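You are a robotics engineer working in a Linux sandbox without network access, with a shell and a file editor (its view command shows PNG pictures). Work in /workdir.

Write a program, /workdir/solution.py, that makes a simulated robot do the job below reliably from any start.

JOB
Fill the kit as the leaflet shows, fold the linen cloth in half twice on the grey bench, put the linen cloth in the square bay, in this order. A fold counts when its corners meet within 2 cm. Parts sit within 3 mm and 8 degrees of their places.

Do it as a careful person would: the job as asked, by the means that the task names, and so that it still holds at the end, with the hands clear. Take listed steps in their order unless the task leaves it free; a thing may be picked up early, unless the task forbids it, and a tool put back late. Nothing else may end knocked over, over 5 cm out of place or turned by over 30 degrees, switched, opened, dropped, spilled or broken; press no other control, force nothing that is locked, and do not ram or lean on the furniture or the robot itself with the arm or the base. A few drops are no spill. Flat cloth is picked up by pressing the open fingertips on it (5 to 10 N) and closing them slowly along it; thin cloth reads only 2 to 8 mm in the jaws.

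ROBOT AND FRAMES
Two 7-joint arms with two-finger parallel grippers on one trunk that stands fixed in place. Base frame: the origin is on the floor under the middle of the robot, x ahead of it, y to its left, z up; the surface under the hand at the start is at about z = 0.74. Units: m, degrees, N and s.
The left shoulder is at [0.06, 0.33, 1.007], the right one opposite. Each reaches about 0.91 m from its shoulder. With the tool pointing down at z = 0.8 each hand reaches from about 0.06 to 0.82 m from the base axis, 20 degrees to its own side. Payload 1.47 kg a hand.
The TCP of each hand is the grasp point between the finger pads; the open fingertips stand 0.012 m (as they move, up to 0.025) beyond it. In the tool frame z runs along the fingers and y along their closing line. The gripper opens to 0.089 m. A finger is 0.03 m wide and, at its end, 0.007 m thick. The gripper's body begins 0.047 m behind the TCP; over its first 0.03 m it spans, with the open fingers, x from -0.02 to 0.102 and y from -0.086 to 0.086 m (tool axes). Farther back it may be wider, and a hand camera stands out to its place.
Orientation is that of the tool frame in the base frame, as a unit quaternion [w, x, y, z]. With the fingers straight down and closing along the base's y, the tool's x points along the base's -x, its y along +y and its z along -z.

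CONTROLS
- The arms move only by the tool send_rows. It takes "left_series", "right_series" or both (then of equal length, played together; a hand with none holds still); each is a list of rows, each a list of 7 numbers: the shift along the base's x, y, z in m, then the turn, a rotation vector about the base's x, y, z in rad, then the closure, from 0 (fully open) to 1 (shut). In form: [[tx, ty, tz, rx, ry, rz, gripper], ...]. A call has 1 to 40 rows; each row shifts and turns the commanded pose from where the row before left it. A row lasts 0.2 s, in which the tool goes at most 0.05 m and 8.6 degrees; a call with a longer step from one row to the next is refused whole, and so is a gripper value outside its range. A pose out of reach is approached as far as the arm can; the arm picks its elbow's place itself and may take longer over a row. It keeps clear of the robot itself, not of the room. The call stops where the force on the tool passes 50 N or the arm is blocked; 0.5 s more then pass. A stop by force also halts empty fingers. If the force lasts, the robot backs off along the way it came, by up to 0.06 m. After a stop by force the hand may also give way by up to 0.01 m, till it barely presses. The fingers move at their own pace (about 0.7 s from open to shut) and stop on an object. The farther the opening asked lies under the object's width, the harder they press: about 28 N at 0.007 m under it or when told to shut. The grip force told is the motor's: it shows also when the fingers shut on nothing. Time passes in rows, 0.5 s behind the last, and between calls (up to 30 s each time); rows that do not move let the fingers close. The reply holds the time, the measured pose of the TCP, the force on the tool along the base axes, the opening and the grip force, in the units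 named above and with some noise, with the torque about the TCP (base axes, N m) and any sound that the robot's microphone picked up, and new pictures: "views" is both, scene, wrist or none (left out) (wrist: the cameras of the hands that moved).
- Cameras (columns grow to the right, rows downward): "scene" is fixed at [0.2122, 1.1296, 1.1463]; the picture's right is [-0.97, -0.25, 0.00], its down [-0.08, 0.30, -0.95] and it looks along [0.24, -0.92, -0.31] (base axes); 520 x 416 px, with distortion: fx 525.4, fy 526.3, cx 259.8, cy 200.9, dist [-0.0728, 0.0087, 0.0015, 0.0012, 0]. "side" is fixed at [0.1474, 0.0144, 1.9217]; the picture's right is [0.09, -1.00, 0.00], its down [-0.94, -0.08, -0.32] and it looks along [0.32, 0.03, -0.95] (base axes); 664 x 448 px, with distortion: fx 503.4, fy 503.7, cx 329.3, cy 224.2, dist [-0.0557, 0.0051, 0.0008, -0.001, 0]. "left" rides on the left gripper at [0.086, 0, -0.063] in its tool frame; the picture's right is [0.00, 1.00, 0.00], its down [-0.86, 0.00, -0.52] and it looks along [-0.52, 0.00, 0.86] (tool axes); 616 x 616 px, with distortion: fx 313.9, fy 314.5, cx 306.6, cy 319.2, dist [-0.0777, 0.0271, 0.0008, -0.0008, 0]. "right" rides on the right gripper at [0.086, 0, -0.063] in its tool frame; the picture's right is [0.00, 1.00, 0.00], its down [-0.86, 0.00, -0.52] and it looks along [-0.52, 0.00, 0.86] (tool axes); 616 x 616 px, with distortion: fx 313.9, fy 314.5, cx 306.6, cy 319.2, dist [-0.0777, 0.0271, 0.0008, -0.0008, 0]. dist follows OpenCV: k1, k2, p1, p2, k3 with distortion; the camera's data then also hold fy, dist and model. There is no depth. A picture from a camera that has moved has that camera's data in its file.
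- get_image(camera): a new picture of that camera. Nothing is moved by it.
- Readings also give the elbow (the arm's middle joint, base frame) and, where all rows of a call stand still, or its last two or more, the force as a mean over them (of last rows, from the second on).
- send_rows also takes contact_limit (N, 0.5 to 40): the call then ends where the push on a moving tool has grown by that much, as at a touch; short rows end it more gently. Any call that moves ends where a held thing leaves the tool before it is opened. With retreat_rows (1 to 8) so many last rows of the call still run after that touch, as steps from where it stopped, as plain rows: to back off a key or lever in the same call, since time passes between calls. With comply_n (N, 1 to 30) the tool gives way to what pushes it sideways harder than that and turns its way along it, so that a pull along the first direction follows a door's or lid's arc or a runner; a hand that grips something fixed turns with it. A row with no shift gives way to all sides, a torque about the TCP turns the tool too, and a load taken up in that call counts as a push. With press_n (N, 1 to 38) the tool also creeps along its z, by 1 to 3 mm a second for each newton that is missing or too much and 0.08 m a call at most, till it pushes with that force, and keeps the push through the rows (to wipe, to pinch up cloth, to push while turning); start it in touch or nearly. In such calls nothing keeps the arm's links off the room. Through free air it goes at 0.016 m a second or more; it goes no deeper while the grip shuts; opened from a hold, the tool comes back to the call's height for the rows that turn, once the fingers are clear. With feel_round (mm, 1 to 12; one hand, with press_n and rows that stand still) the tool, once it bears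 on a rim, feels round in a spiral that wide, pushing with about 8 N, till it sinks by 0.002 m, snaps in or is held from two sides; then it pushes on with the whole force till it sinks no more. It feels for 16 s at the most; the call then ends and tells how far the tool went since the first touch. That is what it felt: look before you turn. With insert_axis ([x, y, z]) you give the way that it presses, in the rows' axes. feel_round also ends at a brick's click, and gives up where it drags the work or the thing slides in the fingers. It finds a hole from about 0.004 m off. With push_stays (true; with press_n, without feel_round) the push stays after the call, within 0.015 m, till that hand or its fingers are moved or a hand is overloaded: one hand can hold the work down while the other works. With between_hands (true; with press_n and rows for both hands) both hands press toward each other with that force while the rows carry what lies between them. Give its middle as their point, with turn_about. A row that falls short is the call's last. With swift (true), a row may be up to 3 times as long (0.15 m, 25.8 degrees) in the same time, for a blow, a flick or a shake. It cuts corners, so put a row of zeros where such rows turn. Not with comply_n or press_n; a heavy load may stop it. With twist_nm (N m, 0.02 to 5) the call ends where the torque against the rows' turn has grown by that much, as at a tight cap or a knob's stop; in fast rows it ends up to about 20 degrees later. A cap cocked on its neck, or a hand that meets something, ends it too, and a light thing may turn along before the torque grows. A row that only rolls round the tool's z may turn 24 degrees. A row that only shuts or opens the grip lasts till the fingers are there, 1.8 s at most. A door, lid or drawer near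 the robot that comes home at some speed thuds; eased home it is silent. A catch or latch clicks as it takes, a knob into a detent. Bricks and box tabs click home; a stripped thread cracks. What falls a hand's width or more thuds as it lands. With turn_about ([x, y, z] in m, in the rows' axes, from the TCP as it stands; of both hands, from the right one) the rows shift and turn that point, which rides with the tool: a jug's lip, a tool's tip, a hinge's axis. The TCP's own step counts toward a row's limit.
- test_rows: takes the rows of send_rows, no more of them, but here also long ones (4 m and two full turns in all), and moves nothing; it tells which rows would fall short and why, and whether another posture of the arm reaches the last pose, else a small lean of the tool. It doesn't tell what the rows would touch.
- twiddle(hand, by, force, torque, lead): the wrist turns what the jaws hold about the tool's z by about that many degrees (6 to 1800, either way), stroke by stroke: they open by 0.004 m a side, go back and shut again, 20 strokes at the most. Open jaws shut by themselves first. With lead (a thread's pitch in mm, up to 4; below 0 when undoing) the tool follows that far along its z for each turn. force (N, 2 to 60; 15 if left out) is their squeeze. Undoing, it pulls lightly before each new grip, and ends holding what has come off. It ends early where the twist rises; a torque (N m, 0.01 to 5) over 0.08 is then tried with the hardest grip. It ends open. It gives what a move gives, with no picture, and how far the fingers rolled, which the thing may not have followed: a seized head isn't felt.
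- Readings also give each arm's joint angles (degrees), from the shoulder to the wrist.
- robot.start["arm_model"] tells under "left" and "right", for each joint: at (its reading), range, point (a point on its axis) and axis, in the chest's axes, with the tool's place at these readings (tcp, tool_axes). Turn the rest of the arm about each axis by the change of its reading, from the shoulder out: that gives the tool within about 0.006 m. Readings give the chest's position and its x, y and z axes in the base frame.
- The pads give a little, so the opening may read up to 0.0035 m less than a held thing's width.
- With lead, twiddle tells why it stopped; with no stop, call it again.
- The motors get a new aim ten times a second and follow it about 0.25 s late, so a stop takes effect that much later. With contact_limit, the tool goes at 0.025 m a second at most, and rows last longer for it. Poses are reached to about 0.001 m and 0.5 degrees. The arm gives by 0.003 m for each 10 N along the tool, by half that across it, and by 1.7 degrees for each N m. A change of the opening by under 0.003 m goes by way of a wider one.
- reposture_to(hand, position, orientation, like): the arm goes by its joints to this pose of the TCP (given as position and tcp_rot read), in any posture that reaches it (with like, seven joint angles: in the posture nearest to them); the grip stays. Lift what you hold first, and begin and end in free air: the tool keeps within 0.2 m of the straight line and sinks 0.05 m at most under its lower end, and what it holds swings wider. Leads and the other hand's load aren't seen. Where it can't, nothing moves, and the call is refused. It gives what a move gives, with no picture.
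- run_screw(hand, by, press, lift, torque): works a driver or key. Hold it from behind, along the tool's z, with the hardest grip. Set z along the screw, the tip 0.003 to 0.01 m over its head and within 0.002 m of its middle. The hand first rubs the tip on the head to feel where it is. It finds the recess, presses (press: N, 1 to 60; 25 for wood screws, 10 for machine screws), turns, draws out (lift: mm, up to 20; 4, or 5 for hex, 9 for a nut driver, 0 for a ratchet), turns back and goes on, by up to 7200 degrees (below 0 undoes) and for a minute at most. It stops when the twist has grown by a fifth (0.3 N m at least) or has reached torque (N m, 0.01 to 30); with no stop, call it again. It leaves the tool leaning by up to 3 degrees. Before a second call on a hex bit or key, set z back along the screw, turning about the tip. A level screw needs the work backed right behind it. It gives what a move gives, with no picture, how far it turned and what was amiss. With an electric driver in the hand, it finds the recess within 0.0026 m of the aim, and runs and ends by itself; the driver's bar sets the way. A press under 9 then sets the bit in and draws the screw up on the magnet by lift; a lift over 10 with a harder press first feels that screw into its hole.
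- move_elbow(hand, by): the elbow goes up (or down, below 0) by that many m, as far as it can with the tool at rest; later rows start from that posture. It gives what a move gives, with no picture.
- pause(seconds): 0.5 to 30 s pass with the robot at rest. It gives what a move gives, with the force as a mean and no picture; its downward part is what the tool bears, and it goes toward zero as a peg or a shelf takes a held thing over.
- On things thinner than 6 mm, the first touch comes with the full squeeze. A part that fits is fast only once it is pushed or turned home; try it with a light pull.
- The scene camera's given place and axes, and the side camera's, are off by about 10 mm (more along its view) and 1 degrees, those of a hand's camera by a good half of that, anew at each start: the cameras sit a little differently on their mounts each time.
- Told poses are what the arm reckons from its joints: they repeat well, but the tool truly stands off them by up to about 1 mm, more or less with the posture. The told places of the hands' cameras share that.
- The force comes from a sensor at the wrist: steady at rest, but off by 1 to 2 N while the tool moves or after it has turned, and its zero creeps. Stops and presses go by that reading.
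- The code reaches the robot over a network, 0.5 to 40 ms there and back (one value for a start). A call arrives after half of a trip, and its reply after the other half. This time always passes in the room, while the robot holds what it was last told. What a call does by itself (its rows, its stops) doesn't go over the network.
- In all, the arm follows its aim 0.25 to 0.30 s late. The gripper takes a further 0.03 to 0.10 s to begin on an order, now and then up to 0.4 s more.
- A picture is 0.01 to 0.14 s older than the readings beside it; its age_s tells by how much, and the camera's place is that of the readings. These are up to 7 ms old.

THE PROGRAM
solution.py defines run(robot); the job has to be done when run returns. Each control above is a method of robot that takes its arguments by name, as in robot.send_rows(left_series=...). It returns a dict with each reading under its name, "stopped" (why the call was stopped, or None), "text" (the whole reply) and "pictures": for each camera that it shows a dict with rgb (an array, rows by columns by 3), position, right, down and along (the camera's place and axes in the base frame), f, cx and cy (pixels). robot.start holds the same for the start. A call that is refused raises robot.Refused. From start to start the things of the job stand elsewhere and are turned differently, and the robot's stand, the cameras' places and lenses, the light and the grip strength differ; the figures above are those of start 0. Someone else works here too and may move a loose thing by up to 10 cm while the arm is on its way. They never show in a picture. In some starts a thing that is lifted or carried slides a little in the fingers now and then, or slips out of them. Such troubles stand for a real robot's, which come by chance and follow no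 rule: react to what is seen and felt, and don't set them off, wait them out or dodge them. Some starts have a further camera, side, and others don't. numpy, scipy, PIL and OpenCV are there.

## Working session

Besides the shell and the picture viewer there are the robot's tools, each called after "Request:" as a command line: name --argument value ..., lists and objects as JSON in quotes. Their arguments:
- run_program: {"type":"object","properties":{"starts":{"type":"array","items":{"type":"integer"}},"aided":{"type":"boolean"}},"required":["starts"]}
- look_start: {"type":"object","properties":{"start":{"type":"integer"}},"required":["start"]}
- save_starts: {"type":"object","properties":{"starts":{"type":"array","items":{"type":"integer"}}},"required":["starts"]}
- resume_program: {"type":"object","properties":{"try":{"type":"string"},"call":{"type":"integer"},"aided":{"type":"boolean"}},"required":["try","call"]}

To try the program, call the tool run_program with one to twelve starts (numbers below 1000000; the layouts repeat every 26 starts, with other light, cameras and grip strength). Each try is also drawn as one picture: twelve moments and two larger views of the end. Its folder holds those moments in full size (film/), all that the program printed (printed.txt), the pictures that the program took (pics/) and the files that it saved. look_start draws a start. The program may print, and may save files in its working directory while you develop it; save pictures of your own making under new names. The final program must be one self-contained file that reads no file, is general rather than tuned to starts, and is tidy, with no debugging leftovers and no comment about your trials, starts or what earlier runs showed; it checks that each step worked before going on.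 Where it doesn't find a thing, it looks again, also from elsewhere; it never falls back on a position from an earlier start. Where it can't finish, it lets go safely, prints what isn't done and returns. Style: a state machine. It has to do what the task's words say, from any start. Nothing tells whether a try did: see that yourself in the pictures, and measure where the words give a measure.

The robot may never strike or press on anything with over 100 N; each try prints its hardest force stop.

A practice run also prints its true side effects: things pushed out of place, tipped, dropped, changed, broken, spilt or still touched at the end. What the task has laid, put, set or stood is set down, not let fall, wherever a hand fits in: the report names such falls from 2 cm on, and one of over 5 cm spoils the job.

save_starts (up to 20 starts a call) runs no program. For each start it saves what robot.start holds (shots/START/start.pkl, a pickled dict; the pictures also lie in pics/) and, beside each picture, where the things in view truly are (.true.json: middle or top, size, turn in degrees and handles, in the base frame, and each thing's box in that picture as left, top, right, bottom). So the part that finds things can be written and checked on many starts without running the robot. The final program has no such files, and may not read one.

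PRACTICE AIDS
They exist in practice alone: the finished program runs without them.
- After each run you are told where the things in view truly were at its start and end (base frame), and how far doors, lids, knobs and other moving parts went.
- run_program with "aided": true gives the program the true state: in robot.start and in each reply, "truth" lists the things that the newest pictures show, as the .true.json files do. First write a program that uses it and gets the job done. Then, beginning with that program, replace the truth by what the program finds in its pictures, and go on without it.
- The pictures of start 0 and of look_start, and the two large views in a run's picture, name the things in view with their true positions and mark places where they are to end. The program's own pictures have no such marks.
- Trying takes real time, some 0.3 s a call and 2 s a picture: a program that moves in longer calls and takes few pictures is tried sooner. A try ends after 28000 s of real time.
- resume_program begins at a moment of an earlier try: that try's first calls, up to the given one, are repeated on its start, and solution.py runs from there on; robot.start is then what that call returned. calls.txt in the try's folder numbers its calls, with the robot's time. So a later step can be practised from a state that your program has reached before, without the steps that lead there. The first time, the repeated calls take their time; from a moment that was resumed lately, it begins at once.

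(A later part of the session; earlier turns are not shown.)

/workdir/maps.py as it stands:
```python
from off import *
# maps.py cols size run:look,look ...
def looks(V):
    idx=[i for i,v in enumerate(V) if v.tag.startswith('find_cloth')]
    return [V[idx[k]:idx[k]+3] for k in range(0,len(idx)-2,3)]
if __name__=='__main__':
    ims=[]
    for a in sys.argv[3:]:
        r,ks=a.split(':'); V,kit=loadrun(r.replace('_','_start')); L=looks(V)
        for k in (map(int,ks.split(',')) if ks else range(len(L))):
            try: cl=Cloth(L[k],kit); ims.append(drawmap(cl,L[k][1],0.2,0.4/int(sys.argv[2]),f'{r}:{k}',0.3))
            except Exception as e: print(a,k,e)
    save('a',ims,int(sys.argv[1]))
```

```bash
cd /workdir && sed -n 240,400p src/i_folder.py
```

```text
        for course in sorted(courses, key=lambda course: course.cost):
            if not choices or course.cost + choices[0][0] > best.cost:
                break
            tilts = np.array([turn(np.cross(course.back, UP), tilt) for tilt in course.tilts])
            half = span / 2 * heading(course.ridge)
            options = [tuple(self.stances(pinch, path, course.ridge, tilts))
                       for pinch, path in zip(pinches, (course.path - half + course.left_aside, course.path + half))]
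            for stance in options[-1]:
                stance.shift = -sag * heading(course.ridge)
            for cost, takes in choices:
                costs, carries = zip(*(best_carry(*pair, course.opening) for pair in zip(takes, options)))
                cost += course.cost + sum(costs)
                if cost < best.cost and crowding(carries) < np.inf and self.are_apart(carries, course.opening):
                    best = Plan(cost, pinches, course, takes, carries)
        return best


class Folder:
    """The steps by which the hands open, fold and carry the cloth."""

    def __init__(self, rig, scene):
        self.rig, self.kit, self.planner = rig, scene.kit, Planner(scene)
        self.cloth, self.areas = None, itertools.cycle(CLOTH_AREAS)
        self.last_seen = self.kit.at(*next(self.areas), BENCH_Z)
        self.back, self.last_nip, self.doubted = heading(0.0), np.zeros(3), False
        self.empty_bay = self.view_of_bay()

    # ---- Moves

    def hands_at_work(self):
        left, right = self.rig.left, self.rig.right
        return [left, right] if self.kit.from_base(left.position)[1] < KIT_Y[1] else [right]

    def rise(self, hand, closure=None):
        hand.move(Way(vec(hand.position[:2], max(hand.position[2], FREE_Z)), closure=closure))

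    def approach(self, pinches, stances):
        """Bring the fingers over their pinches; the left arm, which may reach under the right one, is never the higher."""
        for pinch, stance in zip(pinches[::-1], stances[::-1]):
            hand = pinch.hand
            self.rise(hand, closure_for(pinch.opening))
            high = hand.within_reach(stance.way(0, FREE_Z - stance.ways[0].position[2]), 0.008)
            if hand is self.rig.right:
                hand.travel(high)
            else:
                hand.travel(Way(vec(LEFT_STANDBY, LOOK_Z), tool_frame(-200.0)))
                hand.move(high)
        self.rig.together({stance.hand: [stance.way(0, HOVER)] for stance in stances})

    def withdraw_left(self):
        left, right = self.rig.left, self.rig.right
        if left in self.hands_at_work():
            homeward = 0.04 * heading(bearing(left.shoulder - left.position))
            with suppress(Trouble):
                self.rig.together({left: [Way(left.position + 0.04 * UP + homeward)], right: [Way(right.position + 0.06 * UP)]})
            left.travel(Way(vec(LEFT_STANDBY, LOOK_Z), tool_frame(-200.0)))
        if norm(left.position - parked(left, self.kit).position) > 0.02:
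            left.move(parked(left, self.kit))

    def check_unmoved(self, hand, point):
        """Raise if the cloth no longer lies as it did; a second doubt in a row is put down to the camera's slant."""
        try:
            moved = self.cloth.map.has_moved(ClothMap.of_bench(hand.look(), self.kit), point)
        except Trouble:
            moved = True
        self.doubted = moved and not self.doubted
        if self.doubted:
            raise Trouble("the cloth has moved")

    def check_held(self, *hands):
        if not all(holds_cloth(hand) for hand in hands):
            raise Trouble("the cloth is not in the fingers")

    def pinch(self, plan):
        """Press the open fingertips on the cloth and close them slowly along it."""
        if plan.course is None:
            raise Trouble("the hands cannot get at the cloth")
        last = plan.pinches[-1]
        self.approach(plan.pinches, plan.takes)
        if self.cloth:
            self.check_unmoved(last.hand, last.point)
        downs = {take.hand: take.way(0, 0.005, step=0.015) for take in plan.takes}
        for down in downs.values():
            down.position += (TIP_BEYOND_TCP - tip_beyond(last.opening)) * down.frame[:, 2]
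        self.rig.together({hand: [down] for hand, down in downs.items()})
        closing = [Way(rows=6), Way(closure=closure_for(HOLD_OPENING), rows=int(last.opening / 0.0035)), Way(rows=3)]
        self.rig.together({hand: closing for hand in downs}, press_n=PINCH_FORCE, insert_axis=DOWNWARD)

    def lift(self, plan, first=0, **options):
        """Lift what is pinched to a waypoint of the course; two hands swing round each other on the way."""
        hands = [carry.hand for carry in plan.carries]
        self.check_held(*hands)
        self.rig.together({hand: [Way(hand.position + HOVER * UP, step=0.015)] for hand in hands})
        ends = [carry.way(first, step=0.02) for carry in plan.carries]
        halves = [hand.halfway(end) for hand, end in zip(hands, ends)]
        middle = np.mean([half.position for half in halves], 0)
        radius = (norm(hands[0].position - hands[-1].position) + norm(ends[0].position - ends[-1].position)) / 4
        arcs = {hand: [hand.within_reach(replace(half, position=middle + radius * unit(half.position - middle)), 0.003), end, Way(rows=5)]
                for hand, half, end in zip(hands, halves, ends)}
        if self.rig.together(arcs, **options):
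            raise Trouble("the cloth is taut between the hands")
        self.check_held(*hands)

    def draw(self, plan, first=0, last=-1):
        """Draw the hanging cloth out along a part of the course."""
        self.back, self.last_seen, self.last_nip = plan.course.back, plan.course.middle, plan.course.path[-1]
        steps = range(len(plan.course.path))[first + 1:last]
        self.rig.together({carry.hand: [*(carry.way(index, step=0.015) for index in steps), Way(rows=2)] for carry in plan.carries})

    def release(self, plan):
        """Open the fingers and stroke the pinched ridges down."""
        hands = [carry.hand for carry in plan.carries]
        self.rig.together({hand: [Way(closure=closure_for(plan.course.opening), rows=3), Way(rows=2)] for hand in hands})
        self.rig.together({carry.hand: [carry.way(-1, step=0.005), Way(rows=2)] for carry in plan.carries}, contact_limit=12.0)
        self.rig.together({hand: [Way(hand.position + HOVER * UP, step=0.02)] for hand in hands})
        self.withdraw_left()

    def reach_for(self, way, point):
        """Bring the right hand down to just over a waypoint, unless the cloth near a point has moved."""
        hand = self.rig.right
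        self.rise(hand, way.closure)
        hand.travel(hand.within_reach(Way(way.position + 0.12 * UP, way.frame), 0.008))
        self.check_unmoved(hand, point)
        hand.move(Way(way.position + 0.02 * UP, step=0.02))

    def bite(self, wall, outward):
        """Work the right hand's lower pad under what overhangs the bay's wall, tilted as far as there is room, and shut the fingers."""
        hand = self.rig.right
        for tilt in (45.0, 40.0, 35.0, 30.0):
            ways = [pad_way(wall + past * outward + height * UP, slanted(hand, wall, outward, tilt), -outward, opening, step=0.005, rows=5)
                    for past, height, opening in BITE_PATH]
            if all(self.planner.allows(hand, way) for way in ways):
                break
        else:
            raise Trouble("the hand cannot get at the cloth's end")
        self.reach_for(ways[0], wall + 0.1 * outward)
        hand.move(*(move for way in ways for move in (way, Way(rows=2))))
        self.check_held(hand)

    def slip_off(self, opening):
        """Raise the upper of the right hand's slanting fingers, and draw the lower one from under the cloth."""
        hand = self.rig.right
        opened = hand.position + (opening / 2 - 0.003) * np.sign(hand.frame[2, 1]) * hand.frame[:, 1]
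        clear = opened - 0.035 * hand.frame[:, 2]
        hand.move(Way(opened, closure=closure_for(opening), rows=6), Way(rows=2), Way(clear, step=0.006), Way(clear + 0.05 * UP, step=0.01))

    def hover_over(self, pinches):
        """Bring the hands over their pinches in the best stances, and give these."""
        choices = self.planner.takes(pinches)
        if not choices:
            raise Trouble("the hands cannot get at the cloth")
        self.approach(pinches, choices[0][1])
        return choices[0][1]

    def pin(self, way):
        """Bring the right hand down to a waypoint and press on; gives how much farther it went."""
        hand = self.rig.right
        hand.move(way)
        hand.move(Way(rows=8), press_n=PINCH_FORCE, insert_axis=DOWNWARD)
        return (hand.position - way.position) * UP
```

```bash
cd /workdir && cat src/a_base.py src/b_motion.py
```

```text
"""Fill the class kit, fold the linen cloth twice and lay it in the square bay.

The job runs as a state machine (class Job, at the end).  Everything is found
with the two hand cameras, which are first calibrated on the kit's pockets.
Lengths are in metres and angles in degrees unless a name says otherwise.
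"""
import itertools
from collections import Counter
from contextlib import suppress
from dataclasses import dataclass, replace
from enum import Enum, auto
from functools import cached_property, lru_cache

import cv2
import numpy as np
from scipy import ndimage
from scipy.optimize import least_squares
from scipy.spatial.transform import Rotation


class Trouble(Exception):
    """A step did not work; the state machine decides what follows."""


# --------------------------------------------------------------------------
# Geometry
# --------------------------------------------------------------------------

UP = np.array([0.0, 0.0, 1.0])
TOOL_DOWN = np.diag([-1.0, 1.0, -1.0])


def vec(*parts):
    return np.hstack(parts).astype(float)


def norm(v):
    return np.linalg.norm(v, axis=-1)


def unit(v):
    v = np.asarray(v, float)
    return v / np.maximum(norm(v), 1e-12)[..., None]


def wrap(angle):
    return (angle + 180.0) % 360.0 - 180.0


def bearing(v):
    return np.degrees(np.arctan2(v[..., 1], v[..., 0]))


def heading(angle):
    return np.array([np.cos(np.radians(angle)), np.sin(np.radians(angle)), 0.0])


def angle_between(a, b):
    return np.degrees(np.arccos(np.clip(unit(a) @ unit(b), -1.0, 1.0)))


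def turn(axis, angle):
    return from_rotvec(unit(axis) * np.radians(angle))


def from_rotvec(v):
    return cv2.Rodrigues(np.asarray(v, float))[0]


def to_rotvec(matrix):
    return Rotation.from_matrix(matrix).as_rotvec()


def swing(a, b):
    """Rotation vector of the least turn that takes direction a to direction b."""
    return unit(np.cross(a, b)) * np.radians(angle_between(a, b))


def tool_frame(yaw, lean=0.0):
    """Fingers down with the camera toward -heading(yaw); lean tips them under the camera."""
    return turn(UP, yaw) @ turn([0, 1, 0], lean) @ TOOL_DOWN


def yaw_and_swing(frame):
    tip = swing(-UP, frame[:, 2])
    return bearing(-(from_rotvec(-tip) @ frame)[:, 0]), tip


# --------------------------------------------------------------------------
# Arms
# --------------------------------------------------------------------------

FULL_OPENING = 0.0887
TIP_BEYOND_TCP = 0.025
WRIST_BEHIND_TCP = 0.247
WRIST_OFFSET = 0.076
# How far the wrist may be from the shoulder; folded closer, the right arm would put its elbow out to the wall.
WRIST_RANGE = {"left": (0.165, 0.640), "right": (0.215, 0.640)}
UPPER_ARM, FOREARM = 0.298, 0.351
ROW_SHIFT = 0.04
ROW_TURN = 8.0
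ROWS_PER_CALL = 40


def closure_for(opening):
    return float(np.clip(1.0 - opening / FULL_OPENING, 0.0, 1.0))


def tip_beyond(opening):
    """The fingers swing: the wider they stand, the less they reach beyond the TCP."""
    return TIP_BEYOND_TCP - 9.3 * (opening / 2 - 0.007) ** 2


def gripper_boxes(opening):
    """The gripper as boxes in the tool frame, each as its low and its high corner."""
    half, tip = opening / 2, tip_beyond(opening)
    finger = [((-0.0155, half, tip - 0.010), (0.0155, half + 0.0075, tip)),
              ((-0.0160, half, tip - 0.050), (0.0160, half + 0.0135, tip - 0.010)),
              ((-0.0160, half, tip - 0.058), (0.0160, half + 0.0300, tip - 0.044)),
              ((-0.0160, half, tip - 0.100), (0.0160, half + 0.0500, tip - 0.056))]
    mirrored = [((low[0], -high[1], low[2]), (high[0], -low[1], high[2])) for low, high in finger]
    body = [((-0.024, -0.052, -0.080), (0.024, 0.052, -0.046)),
            ((-0.057, -0.052, -0.250), (0.060, 0.052, -0.078)),
            ((0.060, -0.026, -0.120), (0.106, 0.026, -0.060))]
    return np.array(finger + mirrored + body)


def gripper_points(position, frame, opening):
    boxes = gripper_boxes(opening)
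    shares = np.array(list(itertools.product((0, 0.25, 0.5, 0.75, 1), (0, 0.5, 1), (0, 0.5, 1))))
    return position + (boxes[:, :1] + shares * (boxes[:, 1:] - boxes[:, :1])).reshape(-1, 3) @ frame.T


class Chain:
    """An arm's joints, from the model that the robot tells at the start."""

    def __init__(self, model, chest):
        self.rest = vec(model["at"])
        self.points = np.array(model["point"]) + vec(chest)
        self.axes = unit(model["axis"])
        self.limits = np.array(model["range"]).T
        self.tcp, self.frame = vec(model["tcp"]) + vec(chest), np.array(model["tool_axes"]).T

    def pose(self, angles):
        """Place and frame of the tool, and point and axis of each joint."""
        frame, shift, points, axes = np.eye(3), np.zeros(3), [], []
        for point, axis, angle in zip(self.points, self.axes, angles - self.rest):
            points.append(frame @ point + shift)
            axes.append(frame @ axis)
            frame = frame @ turn(axis, angle)
            shift = points[-1] - frame @ point
        return frame @ self.tcp + shift, frame @ self.frame, np.array(points), np.array(axes)

    def solve(self, position, frame, angles, free=np.ones(7)):
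        """Joint angles for a pose, found from the given ones; None if there are none."""
        for _ in range(60):
            at, turned, points, axes = self.pose(angles)
            error = vec(position - at, 0.3 * to_rotvec(frame @ turned.T))
            if norm(error) < 1e-3:
                return angles
            jacobian = np.vstack([np.cross(axes, at - points).T, 0.3 * axes.T]) * free
            step = jacobian.T @ np.linalg.solve(jacobian @ jacobian.T + 1e-4 * np.eye(6), error)
            angles = np.clip(angles + np.degrees(step) * min(1.0, 0.3 / (abs(step).max() + 1e-9)), *self.limits)
        return None

    def elbow(self, angles):
        return self.pose(angles)[2][2]


@dataclass
class Way:
    """A waypoint; what is left out stays as it is."""
    position: np.ndarray = None
    frame: np.ndarray = None
    closure: float = None
    step: float = ROW_SHIFT
    rows: int = 1


class Hand:
    """One arm with its gripper and camera; keeps track of the commanded pose."""

    def __init__(self, rig, side):
        self.rig, self.side = rig, side
        model = rig.state["arm_model"][side]
        self.chain = Chain(model, rig.state["chest position"])
        self.shoulder = self.chain.points[0]
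        self.mirror = np.sign(self.chain.axes[0, 2])
        self.closure = closure_for(self.opening)
        self.mount_error, self.colour_cast = np.zeros(6), np.zeros(2)
        self.resync()

    def reading(self, name):
        return np.array(self.rig.state[f"{self.side}_{name}"], float)

    @property
    def opening(self):
        return float(self.reading("opening"))

    @property
    def force(self):
        return self.reading("contact_force")

    def measured(self):
        w, x, y, z = self.reading("tcp_rot")
        return self.reading("position"), Rotation.from_quat([x, y, z, w]).as_matrix()

    def resync(self):
        self.position, self.frame = self.measured()

    def azimuth(self, position, frame):
        return bearing(position - WRIST_BEHIND_TCP * frame[:, 2] - self.shoulder)

    def roll(self, position, frame):
        """How far a pose turns the last joint from the middle of its range."""
        return wrap(yaw_and_swing(frame)[0] - self.azimuth(position, frame) - 180.0)

    def reach_margin(self, position, frame):
        """Distance by which a pose lies inside the arm's range."""
        along = frame[:, 2]
        arm = position - WRIST_BEHIND_TCP * along - self.shoulder
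        ahead = arm @ along
        span = np.hypot(ahead, norm(arm - ahead * along) - WRIST_OFFSET)
        least, most = WRIST_RANGE[self.side]
        return min(span - least, most - span)

    def skeleton(self, position, frame):
        """Points along the middle of the links from the elbow to the gripper, with the elbow high."""
        along = frame[:, 2]
        knuckle = position - WRIST_BEHIND_TCP * along
        wrist = knuckle + WRIST_OFFSET * unit(np.cross(along, np.cross(along, knuckle - self.shoulder)))
        span, outward = norm(wrist - self.shoulder), unit(wrist - self.shoulder)
        ahead = min((UPPER_ARM ** 2 - FOREARM ** 2 + span ** 2) / (2 * span), UPPER_ARM)
        elbow = self.shoulder + ahead * outward + np.sqrt(UPPER_ARM ** 2 - ahead ** 2) * unit(UP - outward[2] * outward)
        return np.vstack([np.linspace(elbow, wrist, 9), np.linspace(knuckle, position - 0.11 * along, 4)])

    def can_take(self, position, frame, margin=0.0):
        return self.reach_margin(position, frame) > margin and abs(self.roll(position, frame)) < 160.0

    def within_reach(self, way, margin=0.02):
        """The waypoint, drawn in or out as far as the arm's range asks."""
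        outward = heading(bearing(way.position - self.shoulder))
        for shift in sorted(np.arange(-0.3, 0.2, 0.01), key=abs):
            if self.reach_margin(way.position + shift * outward, way.frame) > margin:
                return replace(way, position=way.position + shift * outward)
        raise Trouble("a pose was out of reach")

    def legs(self, ways):
        """Start and end of each leg, with yaws unwound so that the last joint stays in range."""
        yaw, tip = yaw_and_swing(self.frame)
        middle = self.azimuth(self.position, self.frame) - 180.0
        guess = middle - self.mirror * self.reading("joint angles")[6]
        here = vec(self.position, guess + wrap(yaw - guess), tip, self.closure)
        frame, legs = self.frame, []
        for way in ways:
            there = here.copy()
            if way.position is not None:
                there[:3] = way.position
            if way.frame is not None:
                frame = way.frame
                yaw, there[4:7] = yaw_and_swing(frame)
                middle += wrap(self.azimuth(there[:3], frame) - 180.0 - middle)
                there[3] = middle + wrap(yaw - middle)
            if way.closure is not None:
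                there[7] = way.closure
            turned = abs(there[3] - here[3]) + np.degrees(norm(there[4:7] - here[4:7]))
            count = max(way.rows, norm(there[:3] - here[:3]) / way.step, turned / ROW_TURN)
            legs.append((here, there, int(np.ceil(count - 1e-6))))
            here = there
        return legs

    def halfway(self, way):
        at = np.mean(self.legs([way])[0][:2], 0)
        return replace(way, position=at[:3], frame=from_rotvec(at[4:7]) @ tool_frame(at[3]))

    def rows(self, legs):
        """Rows for send_rows, each with the commanded pose it leads to."""
        position, frame, rows = self.position, self.frame, []
        for here, there, count in legs:
            for share in np.arange(1, count + 1) / count:
                at = here + (there - here) * share
                new_frame = from_rotvec(at[4:7]) @ tool_frame(at[3])
                row = vec(at[:3] - position, to_rotvec(new_frame @ frame.T), np.clip(at[7], 0.0, 1.0))
                position, frame = at[:3], new_frame
                rows.append((row.tolist(), position, frame))
        return rows

    def move(self, *ways, **options):
        return self.rig.play({self: self.rows(self.legs(ways))}, **options)

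    def easy_posture(self, position, frame):
        """Joint angles for a pose, with the elbow high and not outside the shoulder."""
        def awkwardness(angles):
            elbow = self.chain.elbow(angles) - self.shoulder
            return 4.0 * max(0.0, -self.mirror * elbow[1]) + abs(angles[2]) / 1000.0

        azimuth, roll = self.azimuth(position, frame), self.roll(position, frame)
        postures = []
        for twist in (0.0, -20.0, 20.0, -40.0, 40.0):
            guess = vec(self.mirror * azimuth - twist, 0, twist, 90, 0, 80, -self.mirror * roll)
            postures.append(self.chain.solve(position, frame, guess, free=vec(1, 1, 0, 1, 1, 1, 1)))
        return min((angles for angles in postures if angles is not None), key=awkwardness, default=None)

    def travel(self, way):
        """A long move through free air that ends in an easy posture."""
        angles = self.easy_posture(way.position, way.frame)
        if angles is None:
            raise Trouble("a pose was out of reach")
        x, y, z, w = Rotation.from_matrix(way.frame).as_quat()
        try:
            reply = self.rig.note(self.rig.robot.reposture_to(
                hand=self.side, position=way.position.tolist(), orientation=[w, x, y, z], like=angles.tolist()))
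        except self.rig.robot.Refused as refusal:
            raise Trouble(f"move refused: {refusal}") from None
        self.resync()
        if reply["stopped"]:
            raise Trouble(reply["stopped"])

    def feasible(self, *ways):
        rows = [row for row, _, _ in self.rows(self.legs(ways))][:ROWS_PER_CALL]
        reply = self.rig.robot.test_rows(**{f"{self.side}_series": rows})
        return "would fall short" not in reply["text"]

    def look(self):
        self.rig.wait(0.5)
        reply = self.rig.note(self.rig.robot.get_image(camera=self.side))
        return View(reply["pictures"][self.side], self)


class Rig:
    """The robot with its latest readings."""

    def __init__(self, robot):
        self.robot = robot
        self.state = dict(robot.start)
        self.left, self.right = Hand(self, "left"), Hand(self, "right")

    def note(self, reply):
        self.state.update(reply)
        return reply

    def wait(self, seconds):
        self.note(self.robot.pause(seconds=seconds))

    def together(self, ways, **options):
        """Move the hands so that each passes its waypoints at the same moments as the other."""
        legs = {hand: hand.legs(own) for hand, own in ways.items()}
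        counts = np.max([[leg[2] for leg in own] for own in legs.values()], 0)
        return self.play({hand: hand.rows([(*leg[:2], count) for leg, count in zip(own, counts)])
                          for hand, own in legs.items()}, **options)

    def play(self, plans, **options):
        """Send the rows.  True where a touch that was asked for ended the move."""
        for first in range(0, len(next(iter(plans.values()))), ROWS_PER_CALL):
            part = {hand: rows[first:first + ROWS_PER_CALL] for hand, rows in plans.items()}
            series = {f"{hand.side}_series": [row[0] for row in rows] for hand, rows in part.items()}
            try:
                reply = self.note(self.robot.send_rows(views="none", **series, **options))
            except self.robot.Refused as refusal:
                raise Trouble(f"move refused: {refusal}") from None
            short = "out of reach" in reply["text"]
            for hand, rows in part.items():
                row, hand.position, hand.frame = rows[-1]
                hand.closure = row[6]
                if reply["stopped"] or short or "press_n" in options:
                    hand.resync()
            if reply["stopped"] and ("as much as was asked" in reply["stopped"] or "feel_round" in options):
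                return True
            if reply["stopped"] or short:
                raise Trouble(reply["stopped"] or "a pose was out of reach")
        return False
```

```bash
cd /workdir && sed -n 400,450p src/i_folder.py; cat src/h_cloth.py
```

```text
    def iron(self, point, level, length, onward, rise):
        """Pin the cloth with one finger of the right hand, slide the other this far onward, and press with that one."""
        hand = self.rig.right
        hand.move(pinning(point + 0.05 * UP, level, 0.008, onward, rise, rows=4))
        point = point + self.pin(pinning(point, level, 0.008, onward, rise, step=0.008))
        for opening in np.linspace(0.008, length, 6)[1:]:
            hand.move(pinning(point, level, opening, onward, rise, rows=3))
        hand.move(pinning(point, level, length, onward, -0.001, rows=6), Way(rows=4), press_n=6.0, insert_axis=DOWNWARD)
        hand.move(Way(hand.position + 0.015 * UP, step=0.004), Way(hand.position + HOVER * UP, step=0.01))

    def iron_on_bench(self, start, onward, length, rise):
        middle = self.on_surface(start + length / 2 * onward)
        stance, = self.hover_over([Pinch(self.rig.right, middle, bearing(onward) + 90.0, length, slack=15.0)])
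        self.check_unmoved(stance.hand, middle)
        level = stance.ways[0].frame
        onward = level[:, 1] * np.sign(level[:, 1] @ onward)
        self.iron(middle - length / 2 * onward + 0.008 * UP, level, length, onward, rise)

    def slide(self, strokes):
        """Press shut fingers on the cloth and draw it along; each stroke is a hand, a point and a shift."""
        stances = self.hover_over([Pinch(hand, self.on_surface(point), bearing(shift) + 90.0, 0.004, slack=60.0, shift=shift)
                                   for hand, point, shift in strokes])
        self.rig.together({stance.hand: [stance.way(0, 0.004, step=0.015)] for stance in stances})
        self.rig.together({hand: [Way(rows=8), Way(hand.position + shift, step=0.003), Way(rows=3)] for hand, _, shift in strokes},
                          press_n=6.0, insert_axis=DOWNWARD)
        self.rig.together({hand: [Way(hand.position + HOVER * UP, step=0.02)] for hand, _, _ in strokes})
        self.withdraw_left()

    def let_go(self):
        """Lower the cloth to the bench if it hangs, open the fingers and lift the hands clear."""
        hands = self.hands_at_work()
        middle = np.mean([hand.position for hand in hands], 0)
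        if any(holds_cloth(hand) for hand in hands) and middle[2] > RIM_Z + 0.05:
            self.last_seen = self.on_free_bench(middle, 0.28)
            for shift in ((self.last_seen - middle) * (1, 1, 0), vec(-0.05, 0.0, BENCH_Z + 0.06 - middle[2])):
                with suppress(Trouble):
                    self.rig.together({hand: [hand.within_reach(Way(hand.position + shift, hand.frame, step=0.01), 0.005)]
                                       for hand in hands}, contact_limit=8.0)
        self.rig.together({hand: [Way(closure=min(hand.closure, closure_for(0.035)), rows=3), Way(rows=2)] for hand in hands})
        lift = max(0.0, FREE_Z - 0.04 - min(hand.position[2] for hand in hands))
        with suppress(Trouble):
            self.rig.together({hand: [Way(hand.position + lift * UP, step=0.02)] for hand in hands})
        self.withdraw_left()

    # ---- Looks

    def on_surface(self, point, thickness=0.0):
        return vec(point[:2], self.kit.surface(point) + thickness)

    def on_free_bench(self, point, margin):
# --------------------------------------------------------------------------
# Seeing the cloth
# --------------------------------------------------------------------------

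CLOTH_SIDE = 0.27
CELL = 0.001
MAP_ORIGIN = np.array([BENCH_FRONT + 0.002, BENCH_END + 0.01])
MAP_GRID = level_grid(np.arange(MAP_ORIGIN[0], 0.42, CELL), np.arange(MAP_ORIGIN[1], BAY_Y[1] + 0.006, CELL), 0.0)
TAN_HUE = (0.19, -0.335)
BLUE_HUE = (-0.34, 0.30)


@dataclass
class Corner:
    """A corner of the cloth's outline, with the directions of its two edges."""
    tip: np.ndarray
    edges: np.ndarray  # the bluer one first
    blue: np.ndarray  # for each edge, how much of it is lined by a stripe
    score: float

    @property
    def inward(self):
        return unit(self.edges.sum(0))

    @property
    def striped(self):
        """How surely a stripe lines just one edge, as it does at two of the cloth's own corners."""
        return float(ramp(self.blue[0], 0.35, 0.7) * ramp(self.blue[1], 0.6, 0.4))


def edge_merit(one, other):
    """How likely two corners of the outline are the ends of one edge; a corner without a stripe is often just a fold."""
    striped = [corner.striped * corner.score ** 0.6 for corner in (one, other)]
    plain = [0.55 * (1.0 - corner.striped) * corner.score ** 3 for corner in (one, other)]
    return np.dot(vec(striped[0], plain[0]), vec(striped[1] + 0.5 * plain[1], plain[1] + 0.5 * striped[1]))


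@dataclass
class Box:
    """The smallest rectangle around the cloth's outline."""
    middle: np.ndarray
    back: np.ndarray  # toward the edge that trailed when the cloth was laid
    depth: float
    width: float

    @property
    def across(self):
        return np.cross(self.back, UP)

    def at(self, back, across):
        """The point at these shares of the way from the middle to the sides."""
        return self.middle + back * self.depth / 2 * self.back + across * self.width / 2 * self.across


def disc(radius):
    return cv2.getStructuringElement(cv2.MORPH_ELLIPSE, (2 * radius + 1,) * 2)


def bench_hue(hues):
    """The least tan of the frequent hues."""
    if len(hues) < 100:
        raise Trouble("the bench does not show")
    tries = hues[::len(hues) // 50]
    counts = np.sum(norm(hues - tries[:, None]) < 0.08, 1)
    frequent = tries[counts > 0.3 * counts.max()]
    best = frequent[np.argmin(frequent @ TAN_HUE)]
    return np.median(hues[norm(hues - best) < 0.15], 0)


class ClothMap:
    """The bay and the bench right of it from above: where it shows, where there is cloth, and where its stripes."""

    def __init__(self, kit, shown, cloth, blue):
        self.kit, self.shown, self.cloth, self.blue = kit, shown, cloth, blue
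        mask = cv2.morphologyEx(np.uint8(cloth > 0.5), cv2.MORPH_OPEN, disc(1))
        contours = cv2.findContours(mask, cv2.RETR_EXTERNAL, cv2.CHAIN_APPROX_NONE)[0]
        contour = max(contours, key=cv2.contourArea, default=np.zeros((1, 1, 2), np.int32))
        self.mask = cv2.drawContours(np.zeros_like(mask), [contour], 0, 1, -1)
        self.area = self.mask.sum() * CELL ** 2
        if self.area < 0.004:
            raise Trouble("the cloth does not show")
        self.outline = self.to_base(contour[:, 0])
        self.middle = self.to_base(np.argwhere(self.mask).mean(0)[::-1])

    @classmethod
    def of_bench(cls, view, kit):
        ground = kit.to_base(MAP_GRID)
        beside_kit = kit.surface(ground, 0.003) <= BOARD_Z
        ground[..., 2] = kit.surface(ground) + 0.001
        shown = beside_kit & (view.sample(view.clear, ground) > 0.99)
        hue = view.sample(view.tones, ground)[..., 1:]
        hue = hue - bench_hue(hue[shown & (ground[..., 2] < BOARD_Z)][::20])
        redder_than_tan = hue @ unit((-TAN_HUE[1], TAN_HUE[0]))
        tan = ramp(hue @ unit(TAN_HUE) / norm(TAN_HUE), 0.25, 0.75)
        tan *= ramp(redder_than_tan, np.where(kit.surface(ground, 0.012) > BENCH_Z, 0.16, 0.5), 0.08)
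        blue = ramp(hue @ unit(BLUE_HUE) / norm(BLUE_HUE), 0.2, 0.6)
        return cls(kit, shown, cv2.morphologyEx(np.maximum(tan, blue), cv2.MORPH_CLOSE, disc(2)) * shown, blue * shown)

    @classmethod
    def of_bay(cls, view, empty, kit):
        """Cloth makes the bay darker and less red than it is when empty; a shadow makes it darker and redder."""
        ground, (x, y, _) = kit.to_base(MAP_GRID + (FLOOR_Z + 0.005) * UP), np.moveaxis(MAP_GRID, -1, 0)
        shown = (view.sample(view.clear, ground) > 0.99) & (abs(x) < KIT_X[1]) & (y > BOARD_Y[0])
        rim = shown & (abs(x) > BAY_X[1] + 0.005) & (y > BAY_Y[0])
        if not rim.any():
            raise Trouble("the bay does not show")
        change = blur((empty.sample(empty.tones, ground) - view.sample(view.tones, ground)) @ np.float32([1.0, 3.0, 0.0]), 2.0)
        cloth = ramp(change - np.median(change[rim]), 0.17, 0.27) * shown
        return cls(kit, shown, cv2.morphologyEx(cloth, cv2.MORPH_OPEN, disc(16)), np.zeros_like(cloth))

    @classmethod
    def agreed(cls, maps):
        """What several maps have in common."""
        looks = np.sum([each.shown for each in maps], 0)
        cloth = np.min([np.where(each.shown, each.cloth, looks > 0) for each in maps], 0)
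        return cls(maps[0].kit, looks > 0, cloth, np.sum([each.blue for each in maps], 0) / np.maximum(looks, 1))

    def to_base(self, pixels):
        places = MAP_ORIGIN + CELL * np.asarray(pixels, float)[..., ::-1]
        return self.kit.to_base(np.concatenate([places, np.full_like(places[..., :1], BENCH_Z)], -1))

    def at(self, image, points):
        return sample(np.float32(image), ((self.kit.from_base(points)[..., :2] - MAP_ORIGIN) / CELL)[..., ::-1])

    def box(self, toward):
        (x, y), size, angle = cv2.minAreaRect(np.float32(self.outline[:, :2]))
        quarters = round(wrap(bearing(toward) - angle) / 90.0)
        return Box(vec(x, y, BENCH_Z), heading(angle + 90.0 * quarters), size[quarters % 2], size[1 - quarters % 2])

    def right_of(self, y):
        """The part that lies right of a line along the kit's x."""
        return ClothMap(self.kit, self.shown, self.mask * (MAP_GRID[..., 1] < y), self.blue)

    def gap(self, point):
        return norm((self.outline - point)[:, :2]).min()

    def lies_flat(self, box, depth, width, slack, share):
        """Whether the cloth fills this share of its box, and that is of this size, or larger by slack at the most."""
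        spare = vec(box.depth - depth, box.width - width)
        return self.area > share * box.depth * box.width and spare.min() > -0.015 and spare.max() < slack

    def tips(self, box):
        """The outline's outermost places toward the box's corners, in order round the cloth from its trailing edge on."""
        reach = np.array([(1, -1), (1, 1), (-1, 1), (-1, -1)]) @ np.array([box.back, box.across]) @ self.outline.T
        weights = np.exp((reach - reach.max(1, keepdims=True)) / 0.002)
        return weights @ self.outline / weights.sum(1, keepdims=True)

    def quadrangle(self, box):
        """Where the lines through the four sides meet, in order round the cloth."""
        lines = []
        for quarter in range(4):
            outward, along = (turn(UP, 90.0 * quarter) @ side for side in (box.back, box.across))
            depth, width = (box.width, box.depth) if quarter % 2 else (box.depth, box.width)
            u, v = ((self.outline - box.middle) @ np.array([along, outward]).T).T
            side = (abs(u) < 0.36 * width) & (v > depth / 2 - 0.04)
            offset, slope = least_squares(lambda line: 1000.0 * (line[0] + line[1] * u[side] - v[side]),
                                          (depth / 2, 0.0), loss="soft_l1").x
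            lines.append(vec((outward - slope * along)[:2], offset))
        pairs = np.stack([lines, np.roll(lines, 1, 0)], 1)
        return box.middle + np.linalg.solve(pairs[..., :2], pairs[..., 2:])[..., 0] @ np.eye(3)[:2]

    def has_moved(self, later, around):
        """Whether a later map shows the outline elsewhere near a place."""
        near = self.outline[(norm(self.outline - around) < 0.1) & (later.at(later.shown, self.outline) > 0.99)]
        return len(near) > 50 and np.percentile([later.gap(point) for point in near[::5]], 35) > 0.007

    def hems(self):
        """Straight sides of the outline that run along or across the stripes, each as its two corners."""
        hull = cv2.approxPolyDP(cv2.convexHull(np.float32(self.outline[:, :2])), 0.007, True)[:, 0]
        sides = bearing(hull - np.roll(hull, 1, 0))
        hull = hull[abs(wrap(np.roll(sides, -1) - sides)) > 18.0]
        hull = np.column_stack([hull, np.full(len(hull), BENCH_Z)])
        for before, start, end, after in zip(*(np.roll(hull, -shift, 0) for shift in range(4))):
            length, along = norm(end - start), unit(end - start)
            inward = np.cross(UP, along) * np.sign(np.cross(UP, along) @ (self.middle - start))
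            if not 0.215 < length < CLOTH_SIDE + 0.025:
                continue
            line = np.linspace(start + 0.02 * along, end - 0.02 * along, 100)
            slopes = np.gradient(self.at(self.blue, line[:, None] + np.arange(0.0, 0.09, 0.002)[:, None] * inward))
            grain = np.cos(np.angle(np.sum((slopes[1] + 1j * slopes[0]) ** 2)))
            score = ramp(abs(grain), 0.7, 0.9) * (0.85 + 0.15 * grain) * ramp(length, 0.2, 0.255)
            score *= ramp(max(self.gap(point) for point in line[::8]), 0.025, 0.012)
            yield [Corner(tip, np.array([way, inward]), np.zeros(2),
                          np.sqrt(score) * np.interp(angle_between(way, neighbour - tip), (45, 70, 115, 150), (0.3, 1, 1, 0.4)))
                   for tip, way, neighbour in ((start, along, before), (end, -along, after))]

    @cached_property
    def corners(self):
        """The corners of the outline that are about right-angled, the most clear-cut first."""
        path = ndimage.gaussian_filter1d(self.outline, 1.0, 0, mode="wrap")
        lengths = np.cumsum(norm(path - np.roll(path, 1, 0)))
        reach, found = np.arange(0.004, 0.0221, 0.001), []
        for here in np.arange(0.0, lengths[-1], 0.0015):
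            arms = np.stack([np.interp(here + np.outer((-1, 1), reach), lengths, axis, period=lengths[-1])
                             for axis in path.T], -1)
            middles, edges = arms.mean(1), unit(np.einsum("ijk,j->ik", arms, reach - reach.mean()))
            angle = angle_between(*edges)
            if not 45.0 < angle < 120.0:
                continue
            along = np.linalg.solve(np.column_stack([edges[0, :2], -edges[1, :2]]), (middles[1] - middles[0])[:2])
            tip = middles[0] + along[0] * edges[0]
            inward = unit(edges.sum(0))
            if self.at(self.mask, tip + 0.012 * inward) < 0.5 or self.at(self.shown, tip + 0.01 * circle(8)).min() < 0.5:
                continue
            crooked = np.sqrt(np.mean(norm(np.cross(arms - middles[:, None], edges[:, None])) ** 2))
            flaws = vec((angle - 85.0) / 30.0, crooked / 0.001, norm(self.outline - tip).min() / 0.004)
            sideways = unit(inward - (edges @ inward)[:, None] * edges)
            blue = self.at(self.blue, tip + edges[:, None] * (reach + 0.004)[:, None] + 0.0035 * sideways[:, None]).mean(1)
            order = np.argsort(-blue)
            found.append(Corner(tip, edges[order], blue[order], float(np.exp(-0.5 * flaws @ flaws))))
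        corners = []
        for corner in sorted(found, key=lambda corner: -corner.score):
            if all(norm(corner.tip - other.tip) > 0.015 for other in corners):
                corners.append(corner)
        return corners


class Cloth:
    """The cloth as several views show it."""

    def __init__(self, views, kit):
        self.views, self.maps = views, [ClothMap.of_bench(view, kit) for view in views]
        self.map = ClothMap.agreed(self.maps)

    @cached_property
    def corners(self):
        """Corners that the views agree on, each at its height over the bench, the most clear-cut first."""
        heights, found = np.arange(0.0, 0.04, 0.001), []
        sightings = [(corner, view, corner.tip + np.outer(heights / (view.place[2] - BENCH_Z), view.place - corner.tip))
                     for view, each in zip(self.views, self.maps) for corner in each.corners]
        for corner, _, ray in sightings:
            support = np.array([other.score * np.exp(-0.5 * (norm(other_ray - ray) / 0.004) ** 2)
                                * (other.inward @ corner.inward > 0.7) for other, _, other_ray in sightings])
            level = np.argmax(support.sum(0) - heights)
            weights = support[:, level] / support[:, level].sum()
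            tip, blue = (weights @ np.array(values) for values in zip(*((s[2][level], s[0].blue) for s in sightings)))
            score = support[:, level].sum() / len(self.views) * np.exp(-heights[level] / 0.04)
            found.append((score + 0.1 * corner.score, Corner(tip, corner.edges, blue, score)))
        corners = []
        for _, corner in sorted(found, key=lambda entry: -entry[0]):
            if all(norm((corner.tip - other.tip)[:2]) > 0.02 for other in corners):
                corners.append(corner)
        return corners
```

```bash
cd /workdir && cat offf.py; cat off.py | head -60; cat py; cat st; ls runs | tail -5
```

```text
from off import *
from maps import looks
import libcat
def folder(r,k):
    V,kit=loadrun(r); L=looks(V)[k]; rig=L[-1].rig; sc=Scene(rig,kit)
    for p in LEAFLET: sc.placements[p]=standing(p,kit.at(*p.pocket,SEAT_Z))
    Folder.view_of_bay=lambda s:None
    F=Folder(rig,sc); F.cloth=Cloth(L,kit); return F
class Got(Exception): pass
def grab(s,plan): raise Got(plan)
Folder.pinch=grab
def span(h,w):
    along=w.frame[:,2]; arm=w.position-WRIST_BEHIND_TCP*along-h.shoulder; ahead=arm@along
    return np.hypot(ahead,norm(arm-ahead*along)-WRIST_OFFSET), norm(arm[:2])
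if __name__=='__main__':
  for r,k,b in (('108_start28',2,12),('105_start23',3,12),('108_start29',2,180)):
    F=folder(r,k); F.back=heading(b)
    try: F.fold_once()
    except Got as g: p=g.args[0]
    print(r,pplan(p,F.kit)); c=p.carries[1]; h=c.hand
    for w in c.ways:
        a=h.easy_posture(w.position,w.frame); print('  ',w.position.round(3),np.round(span(h,w),3),round(h.roll(w.position,w.frame)),None if a is None else (a.round(),h.chain.elbow(a).round(2)))
  print(h.chain.limits)
# offline helpers: load library and logged views
import pickle,glob,cv2,numpy as np,types,sys
src=''.join(open(f).read() for f in sorted(glob.glob('/workdir/src/*.py')))
open('/tmp/libcat.py','w').write(src)
sys.path.insert(0,'/tmp'); sys.dont_write_bytecode=True
from libcat import *
np.set_printoptions(precision=4,suppress=True,linewidth=200)
class FakeRig(Rig):
    def __init__(s,state):
        s.state=state; s.left,s.right=Hand(s,'left'),Hand(s,'right')
def views(path,tags=None,side=None):
    if not path.endswith('.pkl'): path=f'/workdir/runs/{path}/log.pkl'
    out=[]
    for l in pickle.load(open(path,'rb')):
        if tags and l['tag'] not in tags: continue
        if side and l['side']!=side: continue
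        rig=FakeRig(l['state']); h=getattr(rig,l['side']); h.mount_error=l['err']
        pic=dict(l['pic']); pic['rgb']=cv2.imdecode(pic['png'],1)
        v=View(pic,h); v.truth=l['truth']; v.tag=l['tag']; v.rig=rig; out.append(v)
    return out
def save(name,ims,cols=3,w=None):
    ims=[np.ascontiguousarray(i) for i in ims]
    if w: ims=[cv2.resize(i,(w,int(i.shape[0]*w/i.shape[1])),interpolation=cv2.INTER_AREA if w<i.shape[1] else cv2.INTER_CUBIC) for i in ims]
    H=max(i.shape[0] for i in ims); W=max(i.shape[1] for i in ims)
    ims=[np.pad(i if i.ndim==3 else np.dstack([i]*3),((0,H-i.shape[0]),(0,W-i.shape[1]),(0,0))) for i in ims]
    while len(ims)%cols: ims.append(ims[0]*0)
    cv2.imwrite(f'/workdir/v/{name}.png',np.vstack([np.hstack(ims[i:i+cols]) for i in range(0,len(ims),cols)])[:,:,::-1])
import os
def calibrated(run,tags=None):
    """left views of a survey run with calibration applied"""
    f=f'/workdir/runs/{run}/cal.pkl'
    V=views(run,side='left')
    if os.path.exists(f): mid,yaw,err=pickle.load(open(f,'rb')); kit=Kit(mid,yaw)
    else:
        W=[v for v in V if v.tag in('over','lkit')]; K=np.array(W[1].truth['class kit']['centre'])
        kit,err=calibrate(W,K+[0,0.09,0]); pickle.dump((kit.middle,kit.yaw,err),open(f,'wb'))
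    T={}
    for v in V: v.calibrate(err); T.update(v.truth)
    cast=colour_cast([v for v in V if v.tag=='lkit'],kit)
    for v in V: v.hand.colour_cast=cast
    return [v for v in V if not tags or v.tag in tags],kit,T

def draw(v,pls,scale=1,im=None):
    if im is None: im=cv2.resize(v.rgb,None,fx=scale,fy=scale,interpolation=cv2.INTER_CUBIC)
    for p in pls:
        if p is None: continue
        pts,_,sh=outline(p.part.shape,p.middle,p.axis,v)
        for q in v.project(pts[sh]): cv2.circle(im,tuple(((q+0.5)*scale-0.5).round().astype(int)),1 if scale>1 else 0,(0,255,0),-1)
    return im

def logged(run):
    """views of a Job run with calibration and cast as the program had them, and the kit"""
    V=views(run); K=None
    W=[v for v in V if v.tag.startswith('find_kit') and v.hand.side=='left']
    f=f'/workdir/runs/{run}/cal.pkl'
    if os.path.exists(f): mid,yaw,err=pickle.load(open(f,'rb')); kit=Kit(mid,yaw)
    else:
        kit,err=calibrate(W[-5:],np.array(W[-1].truth['class kit']['centre'])+[0,0.09,0]); pickle.dump((kit.middle,kit.yaw,err),open(f,'wb'))
    for v in W: v.calibrate(err)
    cast=colour_cast(W[-5:],kit); T={}
#!/bin/bash
cd /workdir; PYTHONPATH=$PYTHONPATH:/workdir python3 "$@"
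#!/bin/bash
# st runprefix : dev.txt of all starts of a run, repeats dropped
cd /workdir; for r in $(ls -d runs/$1* | sort -t t -k3 -n); do echo "== ${r#runs/}"; grep -v -e ^CAL $r/dev.txt | sed "s/, 'hardest press[^']*'//; /^  ! [0-9.]* \['hardest/d; s/ out of reach, approached as far as the arm can//" | awk '{k=$0; gsub(/[0-9.]/,"",k); if (k ~ /ecover|ECOVER|!/ && ++n[k]>2) next; print}' | cut -c1-${W:-170} | ${G:-cat}; done; date
113_start74
113_start75
113_start76
114_start66
115_start66
```

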